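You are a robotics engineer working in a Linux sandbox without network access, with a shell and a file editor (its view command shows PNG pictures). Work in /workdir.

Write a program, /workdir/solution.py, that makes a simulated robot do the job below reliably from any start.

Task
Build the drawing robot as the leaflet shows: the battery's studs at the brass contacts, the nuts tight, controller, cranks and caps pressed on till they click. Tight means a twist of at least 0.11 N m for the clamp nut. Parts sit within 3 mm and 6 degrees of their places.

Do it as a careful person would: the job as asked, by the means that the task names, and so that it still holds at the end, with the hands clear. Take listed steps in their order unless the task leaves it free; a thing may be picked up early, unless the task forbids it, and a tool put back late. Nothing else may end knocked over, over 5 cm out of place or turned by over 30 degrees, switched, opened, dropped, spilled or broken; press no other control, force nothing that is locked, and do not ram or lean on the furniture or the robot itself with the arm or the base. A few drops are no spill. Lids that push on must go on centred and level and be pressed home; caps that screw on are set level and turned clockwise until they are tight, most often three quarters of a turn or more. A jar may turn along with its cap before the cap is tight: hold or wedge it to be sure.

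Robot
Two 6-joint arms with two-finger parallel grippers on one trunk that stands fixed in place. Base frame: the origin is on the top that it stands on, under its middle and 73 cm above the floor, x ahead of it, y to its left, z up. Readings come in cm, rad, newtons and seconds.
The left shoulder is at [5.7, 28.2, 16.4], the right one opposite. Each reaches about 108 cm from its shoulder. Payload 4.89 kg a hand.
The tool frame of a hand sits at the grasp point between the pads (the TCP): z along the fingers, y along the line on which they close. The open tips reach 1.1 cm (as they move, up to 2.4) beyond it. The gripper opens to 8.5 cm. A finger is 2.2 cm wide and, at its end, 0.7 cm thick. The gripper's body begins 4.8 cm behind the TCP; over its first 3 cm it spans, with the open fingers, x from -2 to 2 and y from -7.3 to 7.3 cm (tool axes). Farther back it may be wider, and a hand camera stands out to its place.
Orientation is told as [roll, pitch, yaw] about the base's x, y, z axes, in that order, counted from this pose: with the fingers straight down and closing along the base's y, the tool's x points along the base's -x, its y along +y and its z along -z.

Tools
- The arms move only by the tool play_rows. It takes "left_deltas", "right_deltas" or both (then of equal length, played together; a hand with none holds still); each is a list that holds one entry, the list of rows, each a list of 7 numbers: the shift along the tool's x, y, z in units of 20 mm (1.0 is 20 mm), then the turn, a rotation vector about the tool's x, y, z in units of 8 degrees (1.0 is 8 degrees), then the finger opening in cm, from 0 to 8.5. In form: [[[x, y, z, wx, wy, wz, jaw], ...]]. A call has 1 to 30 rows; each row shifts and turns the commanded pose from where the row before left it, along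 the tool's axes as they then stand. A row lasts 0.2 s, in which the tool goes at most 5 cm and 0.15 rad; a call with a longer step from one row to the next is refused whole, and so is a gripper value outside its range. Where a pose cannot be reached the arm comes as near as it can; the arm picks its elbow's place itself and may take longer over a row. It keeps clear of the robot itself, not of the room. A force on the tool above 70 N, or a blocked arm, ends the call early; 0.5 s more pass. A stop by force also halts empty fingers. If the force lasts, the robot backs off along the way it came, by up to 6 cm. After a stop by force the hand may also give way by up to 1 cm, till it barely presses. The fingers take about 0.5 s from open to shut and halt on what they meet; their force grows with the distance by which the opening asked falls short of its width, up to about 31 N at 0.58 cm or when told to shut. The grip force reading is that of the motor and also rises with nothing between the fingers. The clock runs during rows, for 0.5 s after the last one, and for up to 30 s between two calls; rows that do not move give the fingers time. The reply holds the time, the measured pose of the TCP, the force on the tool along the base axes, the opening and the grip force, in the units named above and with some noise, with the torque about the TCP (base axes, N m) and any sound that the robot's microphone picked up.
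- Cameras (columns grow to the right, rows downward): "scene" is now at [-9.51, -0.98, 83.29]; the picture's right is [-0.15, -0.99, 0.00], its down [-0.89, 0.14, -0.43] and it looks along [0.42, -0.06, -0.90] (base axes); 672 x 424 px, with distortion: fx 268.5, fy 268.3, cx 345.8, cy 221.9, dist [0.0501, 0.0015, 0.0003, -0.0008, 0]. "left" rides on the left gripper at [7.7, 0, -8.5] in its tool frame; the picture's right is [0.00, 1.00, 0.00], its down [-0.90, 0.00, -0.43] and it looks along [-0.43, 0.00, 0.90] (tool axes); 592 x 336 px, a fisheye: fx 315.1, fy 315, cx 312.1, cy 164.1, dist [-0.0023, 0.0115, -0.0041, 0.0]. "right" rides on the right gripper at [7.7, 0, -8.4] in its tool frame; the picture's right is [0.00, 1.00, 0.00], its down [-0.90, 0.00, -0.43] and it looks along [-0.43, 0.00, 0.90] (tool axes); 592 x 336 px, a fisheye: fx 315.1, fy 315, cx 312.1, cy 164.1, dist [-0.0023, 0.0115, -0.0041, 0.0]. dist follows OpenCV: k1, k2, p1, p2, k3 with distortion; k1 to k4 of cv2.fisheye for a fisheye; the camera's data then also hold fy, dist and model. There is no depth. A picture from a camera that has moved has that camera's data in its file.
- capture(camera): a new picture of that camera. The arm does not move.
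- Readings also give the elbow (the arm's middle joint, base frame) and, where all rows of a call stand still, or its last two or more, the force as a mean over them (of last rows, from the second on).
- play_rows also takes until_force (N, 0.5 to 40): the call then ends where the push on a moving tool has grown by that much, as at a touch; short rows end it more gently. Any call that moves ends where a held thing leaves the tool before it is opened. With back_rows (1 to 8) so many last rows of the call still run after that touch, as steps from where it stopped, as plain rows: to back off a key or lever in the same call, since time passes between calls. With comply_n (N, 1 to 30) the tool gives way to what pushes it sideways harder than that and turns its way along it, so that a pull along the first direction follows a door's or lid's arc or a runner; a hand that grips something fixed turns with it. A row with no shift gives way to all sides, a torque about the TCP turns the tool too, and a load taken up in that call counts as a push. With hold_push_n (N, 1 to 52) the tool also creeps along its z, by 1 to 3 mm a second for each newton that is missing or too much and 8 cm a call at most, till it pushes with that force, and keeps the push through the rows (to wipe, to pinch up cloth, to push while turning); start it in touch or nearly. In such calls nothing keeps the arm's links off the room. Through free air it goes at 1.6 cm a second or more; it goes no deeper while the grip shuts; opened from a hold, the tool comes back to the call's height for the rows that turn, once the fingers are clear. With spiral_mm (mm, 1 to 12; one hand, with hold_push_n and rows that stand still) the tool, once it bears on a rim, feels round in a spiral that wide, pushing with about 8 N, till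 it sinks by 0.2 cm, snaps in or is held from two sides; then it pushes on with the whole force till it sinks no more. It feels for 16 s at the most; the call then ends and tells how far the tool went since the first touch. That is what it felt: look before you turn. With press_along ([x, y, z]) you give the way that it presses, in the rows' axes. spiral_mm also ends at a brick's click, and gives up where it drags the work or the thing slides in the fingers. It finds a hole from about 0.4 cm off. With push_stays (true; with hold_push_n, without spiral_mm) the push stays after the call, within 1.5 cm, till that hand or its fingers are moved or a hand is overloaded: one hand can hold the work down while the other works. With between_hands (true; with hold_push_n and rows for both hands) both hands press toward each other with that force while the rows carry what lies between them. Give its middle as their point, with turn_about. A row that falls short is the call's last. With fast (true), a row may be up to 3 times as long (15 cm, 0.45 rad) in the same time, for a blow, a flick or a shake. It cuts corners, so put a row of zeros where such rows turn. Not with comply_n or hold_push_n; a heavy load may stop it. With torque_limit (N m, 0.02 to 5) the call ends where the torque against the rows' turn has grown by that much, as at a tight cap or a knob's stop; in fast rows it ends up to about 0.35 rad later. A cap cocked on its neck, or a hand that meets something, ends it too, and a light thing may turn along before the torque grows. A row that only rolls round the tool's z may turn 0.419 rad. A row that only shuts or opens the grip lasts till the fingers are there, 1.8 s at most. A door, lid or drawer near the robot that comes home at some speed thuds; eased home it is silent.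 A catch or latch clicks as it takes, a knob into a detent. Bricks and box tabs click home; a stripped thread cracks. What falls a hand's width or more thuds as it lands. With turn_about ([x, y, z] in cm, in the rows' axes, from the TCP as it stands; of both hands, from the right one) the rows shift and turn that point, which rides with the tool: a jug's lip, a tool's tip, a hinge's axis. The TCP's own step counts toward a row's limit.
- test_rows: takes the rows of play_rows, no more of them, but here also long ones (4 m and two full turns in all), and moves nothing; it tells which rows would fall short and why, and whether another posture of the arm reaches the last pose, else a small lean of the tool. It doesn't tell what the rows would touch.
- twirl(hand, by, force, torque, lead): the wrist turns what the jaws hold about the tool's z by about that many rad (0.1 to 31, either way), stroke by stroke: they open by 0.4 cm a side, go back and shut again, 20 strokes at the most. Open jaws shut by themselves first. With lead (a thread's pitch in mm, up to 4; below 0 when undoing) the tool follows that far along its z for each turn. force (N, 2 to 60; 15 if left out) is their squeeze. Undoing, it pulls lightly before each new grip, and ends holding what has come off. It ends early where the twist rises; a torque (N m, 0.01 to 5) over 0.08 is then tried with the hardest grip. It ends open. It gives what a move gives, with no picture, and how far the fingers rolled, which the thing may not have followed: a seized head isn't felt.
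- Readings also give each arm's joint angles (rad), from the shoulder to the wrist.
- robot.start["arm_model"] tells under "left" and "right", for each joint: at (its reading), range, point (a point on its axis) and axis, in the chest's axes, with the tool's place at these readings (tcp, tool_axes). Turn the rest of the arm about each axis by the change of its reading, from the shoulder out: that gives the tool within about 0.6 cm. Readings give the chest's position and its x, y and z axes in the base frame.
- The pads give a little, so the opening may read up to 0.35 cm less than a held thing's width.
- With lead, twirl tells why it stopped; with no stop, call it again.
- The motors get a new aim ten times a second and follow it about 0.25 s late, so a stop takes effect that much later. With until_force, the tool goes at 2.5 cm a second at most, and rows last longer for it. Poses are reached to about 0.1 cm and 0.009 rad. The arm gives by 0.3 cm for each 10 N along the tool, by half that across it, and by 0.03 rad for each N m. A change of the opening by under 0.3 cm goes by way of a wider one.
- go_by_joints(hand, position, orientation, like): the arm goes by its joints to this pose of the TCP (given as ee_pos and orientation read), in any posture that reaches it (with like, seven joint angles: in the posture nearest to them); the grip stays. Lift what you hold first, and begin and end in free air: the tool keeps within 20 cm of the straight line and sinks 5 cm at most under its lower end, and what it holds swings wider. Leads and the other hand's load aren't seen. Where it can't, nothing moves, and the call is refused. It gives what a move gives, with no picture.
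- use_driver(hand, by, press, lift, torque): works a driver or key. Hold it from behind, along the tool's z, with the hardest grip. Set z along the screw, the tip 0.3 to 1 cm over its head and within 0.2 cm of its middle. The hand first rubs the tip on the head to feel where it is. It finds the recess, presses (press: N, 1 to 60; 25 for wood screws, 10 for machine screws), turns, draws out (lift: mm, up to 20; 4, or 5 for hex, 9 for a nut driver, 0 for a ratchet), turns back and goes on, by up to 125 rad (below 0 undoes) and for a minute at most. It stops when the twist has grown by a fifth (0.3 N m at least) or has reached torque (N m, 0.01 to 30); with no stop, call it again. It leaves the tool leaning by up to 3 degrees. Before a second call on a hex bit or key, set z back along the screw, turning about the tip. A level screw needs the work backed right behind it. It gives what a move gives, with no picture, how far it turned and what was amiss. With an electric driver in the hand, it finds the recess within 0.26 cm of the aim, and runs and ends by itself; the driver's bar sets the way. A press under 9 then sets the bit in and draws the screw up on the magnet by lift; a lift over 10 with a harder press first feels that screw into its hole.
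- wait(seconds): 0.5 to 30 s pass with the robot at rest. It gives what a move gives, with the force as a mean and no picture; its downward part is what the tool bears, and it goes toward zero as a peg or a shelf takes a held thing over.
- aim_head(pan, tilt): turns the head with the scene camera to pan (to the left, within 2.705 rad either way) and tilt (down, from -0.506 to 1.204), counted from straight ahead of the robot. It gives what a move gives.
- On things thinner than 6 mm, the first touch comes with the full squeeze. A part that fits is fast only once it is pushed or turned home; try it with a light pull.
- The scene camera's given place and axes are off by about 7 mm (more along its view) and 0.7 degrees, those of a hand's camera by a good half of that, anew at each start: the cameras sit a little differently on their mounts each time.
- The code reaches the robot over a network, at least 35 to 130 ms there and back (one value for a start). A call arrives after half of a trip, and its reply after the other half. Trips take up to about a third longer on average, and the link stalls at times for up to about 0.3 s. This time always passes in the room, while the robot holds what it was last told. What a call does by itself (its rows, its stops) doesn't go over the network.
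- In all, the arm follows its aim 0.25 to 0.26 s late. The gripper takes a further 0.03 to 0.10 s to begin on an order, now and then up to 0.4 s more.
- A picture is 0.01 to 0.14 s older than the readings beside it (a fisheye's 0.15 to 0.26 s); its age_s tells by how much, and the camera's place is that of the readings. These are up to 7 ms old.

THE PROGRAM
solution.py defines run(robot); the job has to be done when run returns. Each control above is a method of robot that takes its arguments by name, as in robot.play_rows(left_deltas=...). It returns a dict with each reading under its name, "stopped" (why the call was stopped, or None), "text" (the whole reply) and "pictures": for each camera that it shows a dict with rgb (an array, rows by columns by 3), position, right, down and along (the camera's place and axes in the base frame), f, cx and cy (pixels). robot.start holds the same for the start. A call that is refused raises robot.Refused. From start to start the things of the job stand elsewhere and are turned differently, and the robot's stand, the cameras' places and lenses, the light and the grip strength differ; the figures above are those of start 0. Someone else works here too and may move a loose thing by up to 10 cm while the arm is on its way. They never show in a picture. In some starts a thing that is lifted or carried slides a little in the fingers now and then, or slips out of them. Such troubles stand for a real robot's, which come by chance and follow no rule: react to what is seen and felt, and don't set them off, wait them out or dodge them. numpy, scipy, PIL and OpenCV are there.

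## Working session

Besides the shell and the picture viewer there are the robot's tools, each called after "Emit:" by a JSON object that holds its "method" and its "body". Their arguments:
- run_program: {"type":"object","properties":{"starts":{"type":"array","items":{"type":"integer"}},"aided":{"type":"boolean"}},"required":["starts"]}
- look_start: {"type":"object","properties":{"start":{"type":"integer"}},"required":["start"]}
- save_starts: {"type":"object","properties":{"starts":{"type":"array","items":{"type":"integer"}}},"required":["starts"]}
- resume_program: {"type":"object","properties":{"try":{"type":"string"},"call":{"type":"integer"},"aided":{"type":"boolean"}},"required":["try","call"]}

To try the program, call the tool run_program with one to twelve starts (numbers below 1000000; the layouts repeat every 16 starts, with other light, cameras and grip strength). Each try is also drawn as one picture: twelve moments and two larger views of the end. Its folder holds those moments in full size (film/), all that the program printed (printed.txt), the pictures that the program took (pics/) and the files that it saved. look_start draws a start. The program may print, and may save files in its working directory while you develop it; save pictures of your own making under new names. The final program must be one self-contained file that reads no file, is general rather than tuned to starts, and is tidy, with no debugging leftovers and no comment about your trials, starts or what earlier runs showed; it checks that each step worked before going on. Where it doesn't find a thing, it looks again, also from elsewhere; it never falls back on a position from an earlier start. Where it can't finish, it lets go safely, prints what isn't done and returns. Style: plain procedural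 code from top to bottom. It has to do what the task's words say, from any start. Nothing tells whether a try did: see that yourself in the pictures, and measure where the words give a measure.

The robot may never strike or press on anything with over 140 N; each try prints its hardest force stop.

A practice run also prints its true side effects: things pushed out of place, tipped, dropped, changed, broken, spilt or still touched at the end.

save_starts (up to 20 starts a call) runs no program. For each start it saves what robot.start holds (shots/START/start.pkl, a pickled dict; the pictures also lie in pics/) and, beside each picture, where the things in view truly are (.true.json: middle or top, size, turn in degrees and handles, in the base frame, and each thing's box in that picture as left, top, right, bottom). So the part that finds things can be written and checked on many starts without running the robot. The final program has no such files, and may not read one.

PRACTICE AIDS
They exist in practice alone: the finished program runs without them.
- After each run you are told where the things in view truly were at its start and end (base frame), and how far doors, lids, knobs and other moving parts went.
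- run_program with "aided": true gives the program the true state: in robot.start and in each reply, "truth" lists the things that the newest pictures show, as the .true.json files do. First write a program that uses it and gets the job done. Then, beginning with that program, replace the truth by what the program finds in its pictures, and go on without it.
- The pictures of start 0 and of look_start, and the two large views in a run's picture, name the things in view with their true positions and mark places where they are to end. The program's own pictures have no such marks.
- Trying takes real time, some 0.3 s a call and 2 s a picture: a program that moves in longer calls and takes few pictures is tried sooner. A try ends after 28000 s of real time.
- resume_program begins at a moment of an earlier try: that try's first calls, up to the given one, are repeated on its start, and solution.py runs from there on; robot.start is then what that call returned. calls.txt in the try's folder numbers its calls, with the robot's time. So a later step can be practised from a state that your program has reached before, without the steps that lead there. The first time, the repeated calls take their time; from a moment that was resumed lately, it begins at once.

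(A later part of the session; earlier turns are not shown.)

```bash
cd /workdir/src && cat p4_job.py
```

```text
# ---------------------------------------------------------------- getting to know the kit

def set_base(M):
    S.world['base'], S.world['mat'] = M, shifted(M, (MAT_TOP - PLATE_TOP) * UP)


def locate_kit():
    """Finds the base in the head camera's picture, and looks about if it is not in it."""
    pan, tilt = S.reply['head pan, tilt']
    picture = S.reply['pictures']['scene']
    for d_pan, d_tilt in ((0, 0), (0, -0.12), (-0.2, 0), (0.2, 0)):
        if d_pan or d_tilt:
            S.robot.aim_head(pan=pan + d_pan, tilt=tilt + d_tilt)
            picture = S.robot.capture(camera='scene')['pictures']['scene']
        M = find_base(make_view(picture), (45, 0), 45)
        if M is not None:
            return set_base(M)
    raise RuntimeError('the base plate is not in sight')


def choose_arm():
    """The arm in front of the leaflet works; the other one folds its hand out of the way."""
    model = S.reply['arm_model']['right']
    S.foot, S.limits = np.add(model['point'][0], S.reply['chest position']), np.array(model['range'])[JOINTS]
    S.hand, idle = sorted(('left', 'right'), key=lambda hand: apply(inv(S.world['base']) @ mirror(hand), S.foot)[1])
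    start = joints(idle)
    ends = [arm_at(idle, start + (FOLDED - start) * t)[1] for t in np.linspace(0, 1, 11)]
    play([M for A, B in zip(ends, ends[1:]) for M in line(A, B)], idle)
    head_post = np.c_[np.linspace((0, 0, 0), (-8, 0, 80), 17), np.full(17, 3.5)]
    S.rest_of_robot = np.vstack([arm_balls(idle, joints(idle)), head_post])


def fit_base(views, guess):
    for _ in range(2):
        guess, share = fit(views, 'base', guess, (1, 1, 0, 0, 0, 0.05), (14, 8, 5, 3, 2), (0.4,) * 3 + (0.01,) * 3)
        set_base(guess)
    note('calib', share, guess[:2, 3], np.degrees(yaw_of(guess)), S.mount[:3, 3], rotvec(S.mount[:3, :3]))  #D
    return share


def calibrate():
    """Looks at the base from all round and from both ends of the mat, to learn its exact pose and how the camera
    sits on the hand. Returns the pictures of the mat's ends."""
    views, centre = [], S.world['base'][:3, 3]
    outward = np.degrees(np.arctan2(*(centre - apply(mirror(S.hand), S.foot))[1::-1]))
    sweep = np.array([-135, -70, 0, 70, 135]) * (1 if S.hand == 'left' else -1) * (1 if joints()[5] > 0 else -1)
    for bearing in outward + sweep:
        view = look_at(centre, 21, (70,), (bearing,)) or look_at(centre, 23, (70,), (bearing - 25, bearing + 25))
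        guess = view and (S.world['base'] if views else find_base(view, centre[:2], 4))
        if guess is not None:
            views.append(view)
            fit_base(views, guess)
    ends = [view for point in survey_points()[:2] for view in [look_at(point, 33) or look_at(point, 26)] if view]
    if len(views) < 3 or fit_base(views + ends, S.world['base']) < 0.5:
        raise RuntimeError('the base plate could not be measured')
    return ends


def survey_points():
    near_side = np.sign(apply(inv(S.world['mat']), tool()[:3, 3])[0])
    spots = [(24, -1), (-24, -1), (-14, 0), (-28, -8), (-28, 7), (14, 0), (28, 7), (28, -8), (0, -10)]
    return [apply(S.world['mat'], (x * near_side, y, 0)) for x, y in spots]


def spot_parts(views, names):
    """Enters these parts into the world, the best matches first, so that no two claim the same spot."""
    found = [(score, name, M) for name in names for view in views for score, M in find_part(view, name)]
    for score, name, M in sorted(found, key=lambda f: -f[0]):
        if score > 1.25 and name not in S.world and not taken(name, M):
            S.world[name] = M
            note('spot', name, score, in_kit(M), truth_gap(name, M))  #D


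def survey(names, first=()):
    """Looks over the mat, spot by spot, until these parts are found."""
    for point in list(first) + survey_points():
        missing = [name for name in names if name not in S.world]
        if not missing:
            return
        view = look_at(point, 33) or look_at(point, 26)
        if view is not None:
            spot_parts([view], missing)


# ---------------------------------------------------------------- where each part belongs

def pin(colour):
    """The foot of a crank's pin."""
    return apply(S.world[f'{colour} crank'], (CRANK, 0, 1.0))


def place_of(name):
    """The pose in which a part is fitted, and how high above it the part can first touch something."""
    base, colour = S.world['base'], name.split()[0]
    side = 1 if colour in ('orange', 'second') else -1
    if name in ('tile', 'battery', 'controller', 'bar'):
        x, y, z, lead = {'tile': (0, -5.59, 0, 0.45), 'battery': (6.6, -5.19, 0, 1.45),
                         'controller': (-6.6, -5.19, 0, 0.6), 'bar': (0, 7.25, 3.62, 1.72)}[name]
        return base @ flat(x, y, z), lead
    if 'servo' in name:
        return base @ flat(3 * side, 6.01, 0), 1.2
    if 'nut' in name:
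        return base @ flat(6.1 * side, 7.25, 4.62), 0.72
    if 'crank' in name:
        shaft = apply(inv(base) @ S.world[f'{colour} servo'], (0, -1, 4.0))
        return base @ flat(*shaft, np.radians(-90 + 65 * side)), 0.85
    if name == 'spacer':
        return flat(*pin('orange')), 2.9
    if name == 'carriage':
        a, b = pin('blue'), pin('orange')
        half = (b - a)[:2] / 2
        middle = a[:2] + half + np.array([half[1], -half[0]]) * np.sqrt(LINK ** 2 / (half @ half) - 1)
        return flat(*middle, PLATE_TOP + 1.2), 0.1
    if 'link' in name:
        eye, neck = pin(colour) + UP * (colour == 'orange'), S.world['carriage'][:3, 3]
        way = (neck - eye)[:2]
        return flat(*(neck[:2] - way * LINK / norm(way)), eye[2], np.arctan2(way[1], way[0])), 2.3
    if name == 'pen':
        return flat(*S.world['carriage'][:3, 3]), 6.0
    return flat(*(pin(colour) + UP * (2 if colour == 'orange' else 1))), 0.7


def turns_of(name):
    """The turns about the vertical that leave a part the same."""
    count = PARTS[name].alike or 24
    return wrap(np.arange(count) * 2 * np.pi / count)


def placings(name, G):
    """The poses in which a part, gripped at pose G, can be put in its place, best first."""
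    part, (goal, lead), options = PARTS[name], place_of(name), []
    for turn in turns_of(name):
        P = goal @ flat(0, 0, 0, turn)
        q = joints_for(P @ inv(G))
        if q is not None and abs(q[5]) < 2.85:
            space = room(apply(P @ inv(G), hand_points(part.width + 0.2)), [name])
            cost = 2 * abs(turn) if part.alike else 0.3 * np.abs(q - joints()).max()
            options += [(cost + 3 * max(0, 1 - space), P)] * bool(space > 0.03)
    for _, P in sorted(options, key=lambda o: o[0]):
        if all(reachable(shifted(P @ inv(G), UP * z)) is not None for z in (0, lead + 7)):
            yield P


# ---------------------------------------------------------------- picking up

def held_pose():
    return tool() @ S.grip


def holding():
    """Whether the part is still between the fingers."""
    if S.held and reading('opening') < PARTS[S.held].width - 0.5:
        note('!!!! LOST', S.held, reading('opening'), in_kit(held_pose()))  #D
        S.last_seen, S.held = held_pose()[:3, 3], None
    return S.held is not None


def grasps(name, P):
    """Ways to grip a part at pose P, best first: the tool's pose, and whether the part can be fitted with that grip."""
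    part, options = PARTS[name], []
    opening = min(part.width + 1.6, 8.5)
    leans = [(0, 0)] + [(s * a, 0) for a in (7, 12, 18, 25, 33) for s in (-1, 1)]
    leans += [(0, s * a) for a in (6, 9, 13, 20) for s in (-1, 1) if part.alike]
    for yaw in yaw_of(P) + (part.across if part.alike else turns_of(name)):
        for pitch, roll in np.radians(leans):
            R = rz(yaw) @ DOWN @ ry(pitch) @ rx(roll)
            low = UP * (1.1 * abs(np.sin(pitch)) + (opening / 2 + 0.7) * abs(np.sin(roll)) * 0.8)
            M = pose(R, apply(P, part.grip) + low - R[:, 2] * finger_reach(part.width))
            q = joints_for(shifted(M, UP * (CARRY - MAT_TOP)))
            if q is not None:
                cost = 8 * abs(pitch) + 8 * abs(roll) + 5 * bool(roll) + 0.2 * np.abs(q - joints()).max() + 3 * max(0, 0.45 - q[2])
                options.append((cost, M, not roll, False))
    while options:
        options.sort(key=lambda o: -o[0])
        cost, M, direct, checked = options.pop()
        if checked:
            yield M, direct
        elif reachable(M) is not None and reachable(shifted(M, UP * (CARRY - MAT_TOP))) is not None:
            points = apply(M, hand_points(opening))
            space = room(points, [name, 'mat'])
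            if space > 0.15 and points[20:, 2].min() > MAT_TOP + 0.3:
                fits = direct and next(placings(name, inv(M) @ P), None) is not None
                options.append((cost + 2 * max(0, 1.5 - space) + 5 * (direct and not fits), M, fits, True))


def squared(name, G):
    """A part's pose in the tool's frame after the pads have centred it and turned it to lie flat on them."""
    part = PARTS[name]
    point, R = apply(G, part.grip), G[:3, :3]
    if part.alike:
        k = np.abs(R[1, :2]).argmax()
        R = R @ rz(np.arctan(R[1, 1] / R[1, 0]) if k == 0 else -np.arctan(R[1, 0] / R[1, 1]))
    return pose(R, point * [1, 0, 1] - R @ part.grip)


def measure_grip():
    """Measures how the part sits between the fingers. Returns whether it was seen there."""
    view, name = look(), S.held
    P = view.tool @ S.grip
    M, share = fit([view], name, P, (0.1, 0.1, 0.2, 0.002, 0.002, 0.02 * (PARTS[name].alike > 0)))
    F, share2 = fit([view], name, P, (0.3, 0.3, 0.3, 0.05, 0.05, 0.02 * (PARTS[name].alike > 0)))  #D
    d, f = inv(P) @ M, inv(P) @ F  #D
    note('grip', '%.2f' % share, (S.grip[:3, :3] @ d[:3, 3]).round(2), 'free %.2f' % share2, (S.grip[:3, :3] @ f[:3, 3]).round(2), (S.grip[:3, :3] @ rotvec(f[:3, :3])).round(2), truth_gap(name, M))  #D
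    if share > 0.4:
        S.grip = inv(view.tool) @ M
    return share > 0.3 or len(outline(view, name, P)[0]) < 20


def pick(name):
    """Takes a part from where it lies. Returns whether it can be fitted with the grip that it has."""
    part = PARTS[name]
    opening = min(part.width + 1.6, 8.5)
    for _ in range(8):
        survey([name], [S.last_seen] if S.last_seen is not None else [])
        if name not in S.world:
            raise RuntimeError(f'the {name} was not found')
        known = S.world[name]
        S.last_seen = known[:3, 3]
        for M, direct in islice(grasps(name, known), 80):
            if travel(shifted(M, UP * max(3, CARRY - known[2, 3])), min(opening + 1, 8.5), [shifted(M, -0.3 * UP)]):
                break
        else:
            raise RuntimeError(f'the {name} lies where the hand cannot grip it')
        note('grasp', name, direct, 'lean %.0f' % np.degrees(np.arccos(-M[2, 2])), 'dir %.0f' % np.degrees(yaw_of(inv(S.world['base']) @ M)))  #D
        view = look()
        P, share = measure(view, name, known)
        note('measured', share, in_kit(P), truth_gap(name, P))  #D
        if share < 0.45 or gap(P, known) > 0.6 or abs(wrap(yaw_of(P) - yaw_of(known))) > 0.1:
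            del S.world[name]
            spot_parts([view], [name])
            continue
        S.world[name], S.jaw, M = P, opening, P @ inv(known) @ M
        if not descend_to(M):
            note('!!!! blocked', tool()[2, 3] - M[2, 3])  #D
            continue
        settle(M, (0, 0, 2), 0.15)
        set_jaw(0)
        note('closed', reading('opening'), reading('grip_force'), reading('contact_force'))  #D
        if -0.45 < reading('opening') - part.width < 0.25:
            S.held, S.grip = name, squared(name, inv(tool()) @ S.world.pop(name))
            if measure_grip():
                if name == 'pen':
                    S.world['pen stand'] = P
                return direct
            S.held, S.world[name] = None, P
        set_jaw(opening)
    raise RuntimeError(f'the {name} could not be gripped')


def let_go():
    S.world[S.held], S.held = held_pose(), None
    set_jaw(reading('opening') + 0.6)
    play(line(tool(), raised(shifted(tool(), 3 * UP), S.jaw)))


def set_down(name):
    """Lays the held part on a free spot of the mat, from which it can be gripped straight."""
    body = edge_points(SHAPES[name], UP + 30, 1.0)[0]
    middle = pose(p=-body.mean(0) * [1, 1, 0])
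    yaw = yaw_of(inv(S.world['mat']) @ held_pose())
    spots = [S.world['mat'] @ flat(x, y, 0, yaw + turn) @ middle for turn in np.radians((0, 30, -30, 90, -90))
             for x in (-27, -22, -17, 17, 22, 27) for y in (-8, -4, 0, 4, 8)]
    for P in sorted(spots, key=lambda P: abs(norm(apply(mirror(S.hand), S.foot)[:2] - P[:2, 3]) - 55) + 9 * abs(wrap(yaw_of(P) - yaw_of(held_pose())))):
        M = P @ inv(S.grip)
        if room(apply(P, body), ['mat']) > 3 and room(apply(M, hand_points(8.5)), ['mat']) > 1 and reachable(M) is not None:
            if travel(raised(M, reading('opening')), None, [M]):
                lower(tool()[2, 3] - M[2, 3] + 0.5, 3)
                S.last_seen = P[:3, 3]
                let_go()
                S.world[name] = P
                return
            if not holding():
                return
    raise RuntimeError(f'there is no free spot for the {name}')


# ---------------------------------------------------------------- fitting

def height_over(goal):
    return held_pose()[2, 3] - goal[2, 3]


def feel_for_hole(force):
    """Lets the robot feel round for the hole and push the part in. Returns whether it sank or is held from the sides."""
    play([tool()] * 2, hold_push_n=force, spiral_mm=4, press_along=[float(v) for v in -tool()[2, :3]])
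    return any(word in S.reply['text'] for word in ('it sank', 'snap', 'click'))


def drop_in(goal, lead):
    """For parts that only have to slide into a frame or onto a pin."""
    lower(lead + 0.9, 3)
    status('touch', goal)  #D
    if height_over(goal) < 0.15:
        return True
    found = feel_for_hole(8)
    status('felt', goal)  #D
    if height_over(goal) > 0.15:
        lower(height_over(goal) + 0.3, 6, 0.25)
    return height_over(goal) < (max(0.2, min(0.45, lead - 0.3)) if found else 0.15)


def press_on(goal, lead):
    """For parts that click."""
    S.heard = ''
    lower(lead + 0.9, 3, 0.25)
    status('touch', goal)  #D
    for push in (lambda: lower(lead + 0.9, 11, 0.15), lambda: feel_for_hole(25), lambda: lower(lead + 1.5, 32, 0.15)):
        if 'snap' in S.heard:
            break
        push()
        status('pushed', goal)  #D
    if 'snap' not in S.heard:
        return False
    lower(lead + 0.6, 6, 0.2)
    status('home', goal)  #D
    return True


def screw_on(goal, lead):
    """Sets a nut on its stud and turns it until it is tight."""
    lower(lead + 0.9, 3, 0.25)
    status('touch', goal)  #D
    found = feel_for_hole(6)
    status('felt', goal)  #D
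    if not found:
        return False
    turned = 0.0
    for _ in range(3):
        S.reply = S.robot.twirl(hand=S.hand, by=24.0, force=15, torque=0.25, lead=0.8)
        status('twirl', goal)  #D
        turned += float(S.reply['fingers rolled'])
        if 'twist' in S.reply['text'] or 'too hard' in S.reply['text']:
            break
    note('turned', turned)  #D
    return True


def hop_in(over, under, point):
    """Moves the held part from just over a peg or hole onto it; while it lands on the rim, tries again a little aside.

    point, in the tool's frame, is the spot of the part that has to find the peg or hole."""
    ring = [r * np.array([np.cos(a), np.sin(a), 0]) for r, n in ((0, 2), (0.13, 6), (0.26, 10)) for a in np.arange(n) * 2.4]
    for miss in ring:
        settle(shifted(over, miss), point, 0.06)
        start = tool()
        touched = play(line(start, under @ inv(over) @ start, step=0.15), until_force=2.5)
        note('  hop', miss.round(2), touched, (apply(tool(), point) - apply(under, point)).round(2), reading('contact_force'), reading('wrist_torque'))  #D
        if not holding():
            return False
        if not touched or (apply(tool(), point) - apply(under, point))[2] < 0.15:
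            return True
        play(line(tool(), start))
    return False


def slide_down(goal):
    """Slides a part that is on its peg or in its hole down to its seat."""
    play(line(tool(), shifted(tool(), -UP * (height_over(goal) + 0.3)), step=0.3), until_force=4, comply_n=2)
    status('down', goal)  #D
    return height_over(goal) < 0.3


def thread_on(goal, lead):
    """For the spacer and the pen, which have little play."""
    over = shifted(goal, UP * (lead + 0.35)) @ inv(S.grip)
    return hop_in(over, shifted(over, -UP * (2.0 if S.held == 'pen' else 1.0)), S.grip[:3, 3]) and slide_down(goal)


def press_cap_on(goal, lead):
    over = shifted(goal, UP * (lead + 0.35)) @ inv(S.grip)
    S.heard = ''
    if not hop_in(over, shifted(over, -0.85 * UP), S.grip[:3, 3]):
        return False
    lower(height_over(goal) + 0.6, 10, 0.15)
    status('pushed', goal)  #D
    return True


def press_home(name):
    """Presses a part that has not clicked yet with the tips of the shut fingers."""
    solid, P = SHAPES[name][0], place_of(name)[0]
    top = apply(P, (0, 0, solid[5]))
    R = tool()[:3, :3]
    M = pose(R, top + 0.9 * UP - R[:, 2] * finger_reach(0.6))
    S.jaw = 0.6
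    play(line(tool(), shifted(M, 1.5 * UP)) + [shifted(M, 1.5 * UP)] * 2)
    for force in (12, 20):
        if 'snap' not in S.heard:
            lower(tool()[2, 3] - M[2, 3] + 2, force, 0.2)
            note('   thumb', force, (tool()[:3, 3] - M[:3, 3]).round(2) + 0.9 * UP, reading('contact_force'))  #D
    play(line(tool(), raised(shifted(tool(), 3 * UP), S.jaw)))
    return 'snap' in S.heard


def hang_link(goal, lead):
    """Tilts the link to put its large eye on the loose carriage first, and then its small eye on the pin."""
    pin_top, neck_top = goal[2, 3] + 1.9, S.world['carriage'][2, 3] + 6
    to_large_eye, foot = pose(p=(LINK, 0, 0)), pin(S.held.split()[0])
    large, small = apply(S.grip, (LINK, 0, 0)), S.grip[:3, 3]

    def tilted(z_large, z_small):
        eye = shifted(goal @ to_large_eye, UP * (z_large - goal[2, 3]))
        return eye @ pose(ry((z_small - z_large) / LINK)) @ inv(to_large_eye) @ inv(S.grip)

    if not hop_in(tilted(neck_top + 0.4, pin_top + 1.1), tilted(neck_top - 0.5, pin_top + 0.25), large):
        return False
    way = (apply(tool(), large) - foot)[:2]
    aim = pose(p=foot) @ flat(0, 0, 0, wrap(np.arctan2(way[1], way[0]) - yaw_of(goal))) @ pose(p=-foot)
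    over, under = tilted(neck_top - 0.5, pin_top + 0.25), tilted(neck_top - 0.65, pin_top - 0.5)
    over, under = (aim @ shifted(M, (foot - apply(M, small)) * [1, 1, 0]) for M in (over, under))
    if not hop_in(over, under, small):
        return False
    P = held_pose()
    play(line(tool(), flat(*P[:2, 3], goal[2, 3] + 0.4, yaw_of(P)) @ inv(S.grip), step=0.15), until_force=4)
    status('level', goal)  #D
    lower(height_over(goal) + 0.3, 4, 0.25)
    status('down', goal)  #D
    return True


def fit_part(name):
    """Carries the held part to its place and fits it. Returns whether it went home."""
    lead = place_of(name)[1]
    for goal in islice(placings(name, S.grip), 8):
        M = goal @ inv(S.grip)
        if travel(raised(shifted(M, UP * (lead + 1.2)), PARTS[name].width), None, [M]) or not holding():
            break
    else:
        raise RuntimeError(f'the {name} cannot be brought to its place')
    checkpoint(name + ' over')  #D
    method = {'nut': screw_on, 'link': hang_link, 'pen': thread_on, 'spacer': thread_on, 'cap': press_cap_on,
              'controller': press_on, 'crank': press_on}.get(name.split()[-1], drop_in)
    for turn in (0, 0.012, -0.012):
        if not holding() or not measure_grip():
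            return False
        M = shifted(goal @ flat(0, 0, 0, turn * (method is not hang_link)) @ inv(S.grip), UP * (lead + 0.35))
        if method is not hang_link:
            descend_to(M)
            settle(M, S.grip[:3, 3], 0.07)
        if method(goal, lead):
            return holding()
        note('!!!! not home')  #D
        play(line(tool(), shifted(M, 0.9 * UP)))
    return False


def check_part(name):
    """Looks whether a part that was let go is in its place, and notes where exactly."""
    goal, was, views = place_of(name)[0], S.world[name], []
    guess = flat(*was[:2, 3], goal[2, 3], yaw_of(was))
    S.jaw = 5
    play([tool()] * 2)
    for bearings in (None, (0, 15, -15, 180), (90, 75, 105, 270)):
        view = look_at(guess[:3, 3] + 2 * UP, 17, (58,), np.degrees(yaw_of(tool())) + np.array(bearings) + 45) if bearings else look()
        views += [view] if view else []
        M, share = fit(views, name, guess, (0.3, 0.3, 0, 0, 0, 0.05 * (PARTS[name].alike > 0)))
        note('placed', name, '%.2f' % share, in_kit(M), 'goal', in_kit(goal), truth_gap(name, M))  #D
        if name in ('carriage', 'blue link'):
            S.world['carriage'], seen = fit(views, 'carriage', S.world['carriage'], (0.3, 0.3, 0, 0, 0, 0))
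            note('  carriage', '%.2f' % seen, in_kit(S.world['carriage']), truth_gap('carriage', S.world['carriage']))  #D
        S.world[name] = M if name.split()[-1] in ('crank', 'carriage', 'link') else flat(*goal[:3, 3], yaw_of(goal))
        if share > 0.55 and name not in ('carriage', 'blue link'):
            break
    return share > 0.35 and gap(M, goal) < 0.45


def mount_part(name):
    for _ in range(5):
        direct = pick(name)
        if direct and fit_part(name):
            let_go()
            if 'cap' in name and 'snap' not in S.heard and not press_home(name):
                raise RuntimeError(f'the {name} did not click')
            if check_part(name):
                return
            raise RuntimeError(f'the {name} is not in its place')
        if holding():
            set_down(name)
    raise RuntimeError(f'the {name} could not be fitted')


def run(robot):
    S.robot, S.reply, S.mount, S.world, S.done = robot, robot.start, np.eye(4), {}, []
    S.hand, S.held, S.jaw, S.heard, S.last_seen = None, None, 8.5, '', None
    resumed = dev_begin()  #D
    if 'main_experiment' in globals(): return main_experiment()  #D
    try:
        if not resumed:  #D
            locate_kit()
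            choose_arm()
            spot_parts(calibrate(), PARTS)
            survey(PARTS)
        for name in PARTS:
            if name in S.done: continue  #D
            checkpoint(name)  #D
            mount_part(name)
            S.done.append(name)
            if name == STOP_AFTER: break  #D
    except (RuntimeError, robot.Refused) as trouble:
        print('Stopped:', trouble)
    dev_end()  #D
```

```bash
cd /workdir/src && cat p2_vision.py
```

```text
# ---------------------------------------------------------------- pictures

def ramp(x):
    return np.clip(0.5 + x, 0, 1)


def colour_maps(rgb):
    """How well each pixel matches each colour, after balancing the picture on the green mat."""
    img = cv2.GaussianBlur(rgb, (0, 0), 0.7)
    h, s, v = cv2.split(cv2.cvtColor(img, cv2.COLOR_RGB2HSV))
    on_mat = (h > 82) & (h < 175) & (s > 0.13) & (s < 0.34) & (v > 0.22)
    gain = MAT_RGB / np.median(img[on_mat], axis=0) if on_mat.mean() > 0.005 else np.ones(3)
    balanced = np.minimum(img * gain / gain.min(), 1).astype(np.float32)
    h, s, v = cv2.split(cv2.cvtColor(balanced, cv2.COLOR_RGB2HSV))
    green, v = balanced[..., 1], v * gain.min()
    s = s / (1.24 - 0.6 * green)  # in bright light all colours pale, and the warm ones turn yellow
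    maps = np.zeros((BRIGHT + 1,) + h.shape, np.float32)
    maps[BRIGHT] = img[..., 1]
    lit = ramp((v - 0.11) / 0.06)
    for c, (hue, spread, least, most) in HUES.items():
        off = np.abs((h - hue - (c in (WOOD, ORANGE, YELLOW)) * (62 - hue) * green ** 4 + 180) % 360 - 180)
        maps[c] = ramp((spread - off) / 8) * ramp((s - least) / 0.08) * ramp((most - s) / 0.08) * lit
    maps[BLACK] = ramp((0.36 - v) / 0.16) * np.maximum(1 - lit, ramp((0.4 - s) / 0.2)) * (1 - maps[MAT] * ramp((v - 0.18) / 0.1))
    maps[WHITE] = ramp((0.21 - s) / 0.08) * ramp((v - 0.2) / 0.16) * (1 - maps[MAT])
    return (maps * 255).astype(np.uint8)


def make_view(picture, tool=None, opening=0.0):
    u, _, vt = np.linalg.svd(np.array([picture['right'], picture['down'], picture['along']], float).T)
    rgb = picture['rgb'].astype(np.float32) / 255
    K = np.array([[picture['f'], 0, picture['cx']], [0, picture['fy'], picture['cy']], [0, 0, 1]])
    return SimpleNamespace(told=pose(u @ vt, picture['position']), K=K, dist=np.array(picture['dist'], float),
                           fisheye=picture['model'] == 'fisheye', maps=colour_maps(rgb),
                           light=cv2.GaussianBlur(rgb ** 2.2, (0, 0), 0.7), tool=tool, opening=opening)


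def camera(view):
    return view.told if view.tool is None else view.told @ S.mount


def pixels(view, c):
    """Points in the camera's frame to pixels."""
    d, r = view.dist, np.maximum(np.hypot(c[..., 0], c[..., 1]), 1e-9)
    if view.fisheye:
        t = np.arctan2(r, c[..., 2])
        s = t * np.polyval([*d[::-1], 1], t * t) / r
        x, y = c[..., 0] * s, c[..., 1] * s
    else:
        z = np.maximum(c[..., 2], 1e-3)
        x, y, r2 = c[..., 0] / z, c[..., 1] / z, (r / z) ** 2
        k = np.polyval([d[4], d[1], d[0], 1], r2)
        x, y = x * k + 2 * d[2] * x * y + d[3] * (r2 + 2 * x * x), y * k + d[2] * (r2 + 2 * y * y) + 2 * d[3] * x * y
    return np.stack([view.K[0, 0] * x + view.K[0, 2], view.K[1, 1] * y + view.K[1, 2]], -1)


def sight(view, uv):
    """Pixels of a hand camera to directions in its frame."""
    n = cv2.fisheye.undistortPoints(np.asarray(uv, float).reshape(-1, 1, 2), view.K, view.dist).reshape(-1, 2)
    d = np.c_[n, np.ones(len(n))]
    return d / norm(d, axis=1, keepdims=True)


def slab(o, d, low, high):
    a, b = (low - o) / d, (high - o) / d
    return np.minimum(a, b), np.maximum(a, b)


def span(o, d, is_round, a, b):
    if is_round:
        square = d[0] ** 2 + d[1] ** 2
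        mid = -(o[0] * d[0] + o[1] * d[1]) / square
        rest = mid ** 2 - (o[0] ** 2 + o[1] ** 2 - a * a) / square
        half = np.where(rest > 0, np.sqrt(np.abs(rest)), -1e3)
        return mid - half, mid + half
    (x0, x1), (y0, y1) = slab(o[0], d[0], -a, a), slab(o[1], d[1], -b, b)
    return np.maximum(x0, y0), np.minimum(x1, y1)


def cast(things, rays):
    """Depth, colour and index of the first thing on each ray; things are (solids, pose seen from the eye)."""
    depth, colour, index = np.full(len(rays), 1e3), np.zeros(len(rays), int), np.full(len(rays), -1)
    for i, (solids, M) in enumerate(things):
        eye, d = -M[:3, :3].T @ M[:3, 3], (rays @ M[:3, :3]).T + 1e-9
        for c, is_round, x, y, z0, z1, a, b, hole_a, hole_b in solids:
            o = eye - [x, y, 0]
            (t0, t1), (u0, u1) = span(o, d, is_round, a, b), slab(o[2], d[2], z0, z1)
            t0, t1 = np.maximum(t0, u0), np.minimum(t1, u1)
            if hole_a:
                h0, h1 = span(o, d, is_round, hole_a, hole_b)
                t0 = np.where((h0 < t0) & (t0 < h1), h1, t0)
            hit = (t0 < t1) & (t0 > 0) & (t0 < depth)
            depth[hit], colour[hit], index[hit] = t0[hit], c, i
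    return depth, colour, index


def surroundings(view, but):
    """All known things but one, and last the fingers, seen from the camera."""
    from_base = inv(camera(view))
    known = list(S.world.items()) + ([(S.held, view.tool @ S.grip)] if S.held else [])
    things = [(shape_of(name, M), from_base @ M) for name, M in known if name != but]
    return things + [(gripper_shape(view.opening), from_base @ view.tool)]


# ---------------------------------------------------------------- measuring a thing by its outline

def edge_points(solids, eye, step):
    """Points on the solids' edges and silhouettes, each with the edge's direction."""
    lines = []
    for c, is_round, x, y, z0, z1, *halves in solids:
        for a, b in (halves[:2], halves[2:]):
            if c == METAL or not a:
                continue
            if is_round:
                t = np.linspace(0, 2 * np.pi, int(2 * np.pi * a / step) + 1)
                rim = a * np.c_[np.cos(t), np.sin(t)]
                e = eye[:2] - [x, y]
                t = np.arctan2(e[1], e[0]) + np.array([-1, 1]) * np.arccos(min(1, a / norm(e)))
                uprights = a * np.c_[np.cos(t), np.sin(t)]
            else:
                uprights = np.array([(a, b), (-a, b), (-a, -b), (a, -b)])
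                rim = np.vstack([np.linspace(p, q, int(norm(q - p) / step) + 2) for p, q in zip(uprights, np.roll(uprights, -1, 0))])
            lines += [np.c_[rim + [x, y], np.full(len(rim), z)] for z in (z0, z1)]
            lines += [np.linspace([*(p + [x, y]), z0], [*(p + [x, y]), z1], int((z1 - z0) / step) + 2) for p in uprights]
    points, steps = np.vstack([(v[1:] + v[:-1]) / 2 for v in lines]), np.vstack([np.diff(v, axis=0) for v in lines])
    keep = norm(steps, axis=1) > 1e-6
    return points[keep], steps[keep] / norm(steps[keep], axis=1, keepdims=True)


def outline(view, name, M):
    """The visible colour borders of a thing: points on it, their normals in the picture and the colours on either side."""
    solids, M = shape_of(name, M), inv(camera(view)) @ M
    X, along = edge_points(solids, inv(M)[:3, 3], 0.25 if name == 'base' else 0.12)
    c = apply(M, X)
    uv = pixels(view, c)
    t = pixels(view, apply(M, X + 0.02 * along)) - uv
    n = np.c_[-t[:, 1], t[:, 0]] / (norm(t, axis=1, keepdims=True) + 1e-12)
    ok = (c[:, 2] > 1) & (uv > 4).all(1) & (uv < np.array(view.maps.shape[:0:-1]) - 5).all(1)
    X, c, uv, n = X[ok], c[ok], uv[ok], n[ok]
    if not len(X):
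        return X, n, np.zeros((2, 0), int)
    rays = np.vstack([c / norm(c, axis=1, keepdims=True), sight(view, uv - 0.9 * n), sight(view, uv + 0.9 * n)])
    depth, colour, index = (a.reshape(3, -1) for a in cast([(solids, M)] + surroundings(view, name), rays))
    ok = (depth[0] > norm(c, axis=1) - 0.06) & (colour[1] != colour[2]) & (colour[1:] < METAL).all(0) & (index[1:] == 0).any(0)
    return X[ok], n[ok], colour[1:, ok]


def nearest_borders(view, uv, n, sides, reach):
    """For each outline pixel the best matching colour change along its normal, and how good a match it is."""
    s = np.arange(-reach - 4.5, reach + 4.51, 0.5)
    grid = (uv[:, None] + s[None, :, None] * n[:, None]).astype(np.float32)
    light = cv2.remap(view.light, grid[..., 0], grid[..., 1], cv2.INTER_CUBIC, borderMode=cv2.BORDER_REPLICATE)
    change = norm(light[:, 2:] - light[:, :-2], axis=2)[:, 7:-7] / (2.2 * (light.mean((1, 2))[:, None] + 0.01) ** 0.55)
    col, row = np.clip(np.rint(grid).astype(int), 0, np.array(view.maps.shape[:0:-1]) - 1).transpose(2, 0, 1)
    side = (view.maps[sides[0, :, None], row, col].astype(np.float32) - view.maps[sides[1, :, None], row, col]) / 255
    flips = np.array([side[:, j:len(s) - 16 + j] - side[:, 16 - j:len(s) - j] for j in range(7)])
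    flips = np.clip(flips / np.where((sides == OTHER).any(0), 0.8, 1.1)[:, None], 0, 1)
    match, s = flips.max(0) * np.minimum(change / 0.04, 1), s[8:-8]
    peak = (change[:, 1:-1] >= change[:, :-2]) & (change[:, 1:-1] > change[:, 2:])
    score = (match * (0.3 + flips.mean(0)) * change ** 0.3 * np.exp(-0.5 * (s / reach) ** 2))[:, 1:-1] * peak
    i, j = np.arange(len(uv)), score.argmax(1) + 1
    a, b, c = change[i, j - 1], change[i, j], change[i, j + 1]
    offset = s[j] + 0.25 * np.clip((a - c) / np.minimum(a - 2 * b + c, -1e-9), -1, 1)
    return uv + offset[:, None] * n, match[i, j] * (score.max(1) > 0)


def fit(views, name, guess, doubt, reaches=(9, 5, 3, 2), mount_doubt=(0,) * 6):
    """Moves a guessed pose until the thing's outline lies on the pictures' colour borders.

    doubt is how far the guess may be off along and about the thing's own axes; with mount_doubt the camera's
    seat on the hand is fitted too. Returns the pose and the share of the outline that was found.
    """
    doubt, x, mount = np.r_[doubt, mount_doubt], np.zeros(12), S.mount
    free, share = np.flatnonzero(doubt), 0.0
    zoom = np.clip(18 / norm(camera(views[0])[:3, 3] - guess[:3, 3]), 1, 1.7)

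    def misses(x):
        M, seat = guess @ small_move(x[:6]), mount @ small_move(x[6:])
        return np.concatenate([((pixels(v, apply(inv(v.told @ seat) @ M, X)) - uv) * n).sum(1) for v, X, n, uv, _ in seen])

    for reach in np.rint(np.multiply(reaches, zoom)):
        seen, M = [], guess @ small_move(x[:6])
        for view in views:
            X, n, sides = outline(view, name, M)
            if len(X) >= 12:
                seen.append((view, X, n, *nearest_borders(view, pixels(view, apply(inv(camera(view)) @ M, X)), n, sides, reach)))
        if not seen:
            return guess, 0.0
        weight, miss = np.concatenate([entry[-1] for entry in seen]), misses(x)
        J = np.array([(misses(x + 1e-4 * np.eye(12)[k]) - miss) / 1e-4 for k in free]).T
        step, left = np.zeros(len(free)), miss
        for width in reach * np.array([1, 0.7, 0.5, 0.4, 0.4]):
            w = 0.5 * weight / (1 + (left / width) ** 2) ** 2
            step = -np.linalg.solve(J.T @ (J * w[:, None]) + np.diag(doubt[free] ** -2.0), J.T @ (w * miss) + x[free] / doubt[free] ** 2)
            left = miss + J @ step
        x[free] += step
        S.mount = mount @ small_move(x[6:])
        share = np.mean((weight > 0.25) & (np.abs(left) < 1.3 * zoom))
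    return guess @ small_move(x[:6]), share


# ---------------------------------------------------------------- finding a thing in a picture

def plane_grid(low, high, cell, z):
    x, y = np.meshgrid(np.arange(low[0], high[0], cell), np.arange(low[1], high[1], cell))
    return np.stack([x, y, np.full_like(x, z)], -1)


def from_above(view, points, colour):
    """A colour map laid out on a grid of points."""
    uv = pixels(view, apply(inv(camera(view)), points)).astype(np.float32)
    return cv2.remap(view.maps[colour], uv[..., 0], uv[..., 1], cv2.INTER_LINEAR).astype(np.float32) / 255


def match_colours(view, draw, centre, radius, yaws, cell, z):
    """Slides a drawing over the picture as seen from above and returns the best score and pose.

    draw(M) gives a grid of points and, for each colour, the weights that a thing at pose M would have on it.
    """
    best = (-1.0, None)
    for yaw in yaws:
        M = flat(*centre, z, yaw)
        grid, weights = draw(M)
        pad = int(radius / cell)
        wide = plane_grid(grid[0, 0] - pad * cell, grid[-1, -1] + (pad + 0.5) * cell, cell, z)
        score = sum(cv2.matchTemplate(from_above(view, wide, c), w.astype(np.float32), cv2.TM_CCORR) for c, w in weights.items())
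        row, col = np.unravel_index(score.argmax(), score.shape)
        if score[row, col] > best[0]:
            best = (score[row, col], shifted(M, [(col - pad) * cell, (row - pad) * cell, 0]))
    return best


def contrast(inside, outside):
    return inside / max(inside.sum(), 1) - outside / max(outside.sum(), 1)


def find_base(view, centre, radius):
    """The base: a square in the middle of the mat, whose dark frames tell which way round it lies."""
    eye = camera(view)[:3, 3]

    def draw_mat(M):
        grid = plane_grid(M[:2, 3] - 20, M[:2, 3] + 20, 0.6, PLATE_TOP)
        out = np.abs(apply(inv(M), grid)[..., :2]).max(2) - 9.5
        return grid, {MAT: contrast((out > 0) & (out < 4), out < 0)}

    def draw_frames(M):
        grid = plane_grid(M[:2, 3] - 13, M[:2, 3] + 13, 0.2, PLATE_TOP)
        shown = cast([(SHAPES['base'], shifted(M, -eye))], grid.reshape(-1, 3) - eye)[1].reshape(grid.shape[:2])
        return grid, {BRIGHT: contrast(shown == WOOD, np.isin(shown, (BLACK, BLUE, ORANGE)))}

    score, M = match_colours(view, draw_mat, centre, radius, np.radians(np.arange(0, 90, 3)), 0.6, PLATE_TOP)
    S.dbg0 = score  #D
    if score < 0.4:
        return None
    yaws = yaw_of(M) + np.radians(np.add.outer([0, 90, 180, 270], [-4, -2, 0, 2, 4]).ravel())
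    score, M = match_colours(view, draw_frames, M[:2, 3], 1.6, yaws, 0.2, PLATE_TOP)
    S.dbg = score  #D
    return M if score > 0.1 else None


def marking_seen(view, name, M):
    """How clearly the thing that tells a part's ends apart shows where this pose puts it."""
    solids, from_part = SHAPES[name], inv(camera(view)) @ M
    _, _, x, y, z0, z1, a, b, _, _ = solids[-1]
    if PARTS[name].marked == 'top':
        uv = pixels(view, apply(from_part, plane_grid((-0.7, y - 0.6), (0.71, min(y + 0.7, -0.2)), 0.07, solids[0][5]).clip(-1.9 if y > -1.5 else -2.1)))
        shade = np.sqrt(np.abs(cv2.remap(view.light, *uv.astype(np.float32).transpose(2, 0, 1), cv2.INTER_LINEAR)))
        return 10 * norm(np.gradient(shade, axis=(0, 1)), axis=0).mean() / (shade.mean() + 0.02)
    mark = np.stack(np.meshgrid(x + np.linspace(-a, a, 7) * 0.7, y + np.linspace(-b, b, 7) * 0.7, np.linspace(z0 + 0.1, z1 - 0.1, 7)), -1).reshape(1, -1, 3)
    _, shown, index = cast([(solids, from_part)] + surroundings(view, name), apply(from_part, mark[0]))
    usual = np.maximum(from_above(view, apply(M, mark), solids[0][0]), from_above(view, apply(M, mark), MAT))[0]
    return np.mean((shown == METAL) * (index == 0) * (0.65 - usual))


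def in_full_view(view, name, M):
    c = apply(inv(camera(view)) @ M, edge_points(SHAPES[name], UP + 30, 0.5)[0])
    uv = pixels(view, c)
    hidden = cast(surroundings(view, name)[-1:], c)[2] >= 0
    return (uv > 2).all() and (uv < np.array(view.maps.shape[:0:-1]) - 3).all() and hidden.mean() < 0.15


def taken(name, M):
    """Whether another known thing fills this spot."""
    inside = apply(M, [(0, 0, 0.3), middle_of(name)])
    return any(distance_to(SHAPES[other], P, inside).min() < 0.1 for other, P in S.world.items() if other != name)


def find_part(view, name, z=MAT_TOP):
    """Every place in the picture where a part of this colour and shape stands upright, best first."""
    solids, part, eye, cell = SHAPES[name], PARTS[name], camera(view)[:3, 3], 0.2
    colour, body = solids[0][0], corners(solids)
    middle = middle_of(name)
    centred = pose(p=-middle * [1, 1, 0])

    def draw(M):
        ends = apply(M @ centred, body)
        ends = eye + (ends - eye) * ((eye[2] - z) / np.maximum(eye[2] - ends[:, 2:], 0.3 * (eye[2] - z)))
        grid = plane_grid(ends.min(0) - 0.7, ends.max(0) + 0.7, cell, z)
        things = [(shape_of(name, M), shifted(M @ centred, -eye))]
        _, shown, index = (a.reshape(grid.shape[:2]) for a in cast(things, grid.reshape(-1, 3) - eye))
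        rim = cv2.dilate((index >= 0).astype(np.uint8), np.ones((5, 5))) > (index >= 0)
        return grid, {colour: contrast(shown == colour, rim)}

    area = apply(S.world['mat'], plane_grid((-MAT_HALF[0] - 10, -MAT_HALF[1] - 10), (MAT_HALF[0] + 10, MAT_HALF[1] + 3), cell, z - MAT_TOP))
    blobs = from_above(view, area, colour) > 0.5
    count, labels, stats, _ = cv2.connectedComponentsWithStats(cv2.morphologyEx(blobs.astype(np.uint8), cv2.MORPH_OPEN, np.ones((2, 2))))
    found = []
    for k in range(1, count):
        spot = area[labels == k]
        centre = eye + (spot.mean(0) - eye) * (1 - middle[2] / (eye[2] - z))
        expected = (draw(flat(*centre[:2], z))[1][colour] > 0).sum() if norm(centre[:2] - eye[:2]) < 1.3 * (eye[2] - z) else 0
        if not 0.25 * expected < stats[k, cv2.CC_STAT_AREA] < 2.5 * expected:
            continue
        yaws = np.arange(0, 2 * np.pi / part.alike - 0.01, np.radians(7.5)) if part.alike else [yaw_of(S.world['mat'])]
        score, M = match_colours(view, draw, centre[:2], 3, yaws, cell, z)
        if score > 0.3 and in_full_view(view, name, M @ centred) and not taken(name, M @ centred):
            M, share = measure(view, name, M @ centred)
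            found.append((score + share + 0.3 * (name == 'pen'), share, M))
    return [(score, M) for score, share, M in sorted(found, key=lambda f: -f[0]) if share > 0.45]


def measure(view, name, guess):
    """The exact pose of a part that stands upright near a guessed one, and the share of its outline that was found."""
    doubt = (1, 1, 0, 0, 0, 0.2 * (PARTS[name].alike > 0))
    fits = [fit([view], name, guess, doubt)]
    if PARTS[name].marked not in ('top', 'side'):
        return fits[0]
    middle = pose(p=middle_of(name) * [1, 1, 0])
    fits.append(fit([view], name, fits[0][0] @ middle @ flat(0, 0, 0, np.pi) @ inv(middle), doubt, (5, 3, 2)))
    S.dbg = [(round(f[1], 2), round(float(marking_seen(view, name, f[0])), 2)) for f in fits]  #D
    return max(fits, key=lambda f: f[1] + marking_seen(view, name, f[0]))



# ---------------------------------------------------------------- finding a part that has fallen

def strange_pixels(view, name):
    """On a coarse grid of a picture: the rays, the depth of what is known, the colour maps, and how much each ray
    shows a colour of this part that nothing known accounts for."""
    maps = view.maps[:, ::2, ::2] / 255
    rays = sight(view, 2.0 * np.indices(maps.shape[1:])[::-1].reshape(2, -1).T)
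    depth, shown, _ = (a.reshape(maps.shape[1:]) for a in cast(surroundings(view, name), rays))
    strange = np.zeros(maps.shape[1:])
    for c in [SHAPES[name][0][0]] + [BLACK] * (name == 'controller'):
        known = np.isin(shown, (c, FINGER) + (METAL,) * (c in (WHITE, BLACK, ORANGE, YELLOW)) + (OTHER,) * (c in (WHITE, BLACK)))
        strange = np.maximum(strange, maps[c] * (1 - cv2.dilate(known.astype(np.uint8), np.ones((3, 3)))))
    return rays.reshape(*depth.shape, 3), depth, maps, cv2.morphologyEx(strange, cv2.MORPH_OPEN, np.ones((2, 2)))


def strange_spots(view, name):
    """Where on the mat a picture shows an unexplained patch that could be this part."""
    rays, depth, _, strange = strange_pixels(view, name)
    count, labels = cv2.connectedComponents(cv2.dilate((strange > 0.5).astype(np.uint8), np.ones((3, 3))))
    a, b, c = np.sort(np.ptp(corners(SHAPES[name][:1] if 'link' not in name else SHAPES[name]), axis=0))
    spots = []
    for k in range(1, count):
        patch = (labels == k) & (strange > 0.5) & (depth < 100)
        area = (depth[patch] ** 2).sum() * (2 / view.K[0, 0]) ** 2
        if area > 0.15 * a * c:
            spots.append((area / (b * c), apply(camera(view), (rays[patch] * (depth[patch, None] - a / 2)).mean(0))))
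    return [spot for _, spot in sorted(spots, key=lambda s: abs(np.log(s[0])))]


def hollow_seen(view, name, M):
    """For a nut or cap: above 0 where the end in sight is as this pose has it, the lower one hollow, the upper one plain."""
    colour, _, _, _, z0, z1, r, *_ = SHAPES[name][0]
    eye = apply(inv(M), camera(view)[:3, 3]) - middle_of(name)
    rings = apply(M, [[(k * r * np.cos(a), k * r * np.sin(a), z1 if eye[2] > 0 else z0) for a in range(12)] for k in (0.2, 0.65)])
    inner, outer = (from_above(view, rings, colour) * from_above(view, rings, BRIGHT)).mean(1)
    return -eye[2] / norm(eye) * (np.clip(1 - inner / (outer + 0.01), 0, 0.5) - 0.2)


def find_fallen(views, name, spot):
    """The pose of a part that lies anyhow near a spot, from pictures taken from several sides, and a score up to 1."""
    solids, part, middle = SHAPES[name], PARTS[name], middle_of(name)
    body = edge_points(solids, UP + 30, 0.5)[0]
    radius = norm(body - middle, axis=1).max() * 1.2 + 1.2
    patches, A, b = [], np.eye(3) * 0.01, spot * 0.01
    for view in views:
        rays, depth, maps, strange = strange_pixels(view, name)
        near = norm(np.cross(rays, apply(inv(camera(view)), spot)), axis=2) < radius
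        if strange[near].sum() > 10:
            way = camera(view)[:3, :3] @ np.average(rays[near], axis=0, weights=strange[near])
            aside = np.eye(3) - np.outer(way, way) / (way @ way)
            A, b = A + aside, b + aside @ camera(view)[:3, 3]
            maps[METAL] = np.clip(1 - maps[solids[0][0]] - maps[MAT] - 0.7 * maps[WOOD], 0, 1)
            near &= np.indices(near.shape).sum(0) % int(near.sum() / 2000 + 1) == 0
            patches.append((inv(camera(view)), rays[near], depth[near], maps[:, near], strange[near]))
    if len(patches) < 2:
        return 0.0, None

    def overlap(M):
        both = either = 0
        for from_base, rays, known, maps, strange in patches:
            depth, shown, index = cast([(solids, from_base @ M)], rays)
            on = (index == 0) & (depth < known + 0.3)
            both, either = both + maps[shown[on], np.flatnonzero(on)].sum(), either + on.sum() + strange[~on].sum()
        return both / either / max(1, 0.7 + MAT_TOP - apply(M, body)[:, 2].min())

    def improved(M):
        def moved(x):
            return M @ pose(p=middle) @ small_move(np.r_[0.2 * radius * x[:3], 0.4 * x[3:]]) @ pose(p=-middle)
        options = dict(initial_simplex=np.vstack([np.zeros(6), np.eye(6) * 0.7]), maxfev=160)
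        return moved(minimize(lambda x: -overlap(moved(x)), np.zeros(6), method='Nelder-Mead', options=options).x)

    def levelled(M):
        """The nearest pose in which the part rests on a face."""
        up = M[2, :3]
        M = M if part.alike else M @ flat(0, 0, 0, np.arctan2(up[1], up[0]))
        up = M[2, :3]
        face = np.sign(up) * (np.abs(up) == np.abs(up).max())
        return M @ pose(p=middle) @ pose(Rotation.align_vectors([up], [face])[0].as_matrix()) @ pose(p=-middle)

    sides = [np.eye(3), rx(np.pi / 2)] + [rx(np.pi)] * (name not in REVERSIBLE)
    seeds, found = [], []
    for side in sides + [rx(-np.pi / 2), ry(np.pi / 2), ry(-np.pi / 2)] * (part.alike > 0):
        turns = [rz(yaw) @ side for yaw in np.radians(np.arange(0, 360, 10))]
        poses = sorted((pose(R, np.linalg.solve(A, b) - R @ middle) for R in turns), key=overlap, reverse=True)
        seeds += [poses[0], next(M for M in poses if norm(rotvec(M[:3, :3] @ poses[0][:3, :3].T)) > 1.2)]
    turning = 0.3 * np.array([1, 1, part.alike > 0])
    for M in sorted(map(improved, seeds), key=overlap, reverse=True)[:6]:
        free = fit(views, name, M, (1, 1, 1, *turning), (12, 7, 5, 3, 2))
        M = levelled(free[0])
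        for (M, share), bonus in ((free, 0), (fit(views, name, M, (1, 1, 1, *turning * np.rint(np.abs(M[2, :3]))), (7, 4, 3, 2)), 0.04)):
            bonus += 0.2 * sum(hollow_seen(view, name, M) for view in views) if part.marked == 'below' else 0
            found.append(((2 * overlap(M) + share) / 3 + bonus + 0.02 * M[2, 2], M))
    S.dbg = sorted([(round(float(f[0]), 2), int(np.degrees(np.arccos(np.clip(f[1][2, 2], -1, 1))))) for f in found])[::-1]  #D
    return max(found, key=lambda f: f[0])
```

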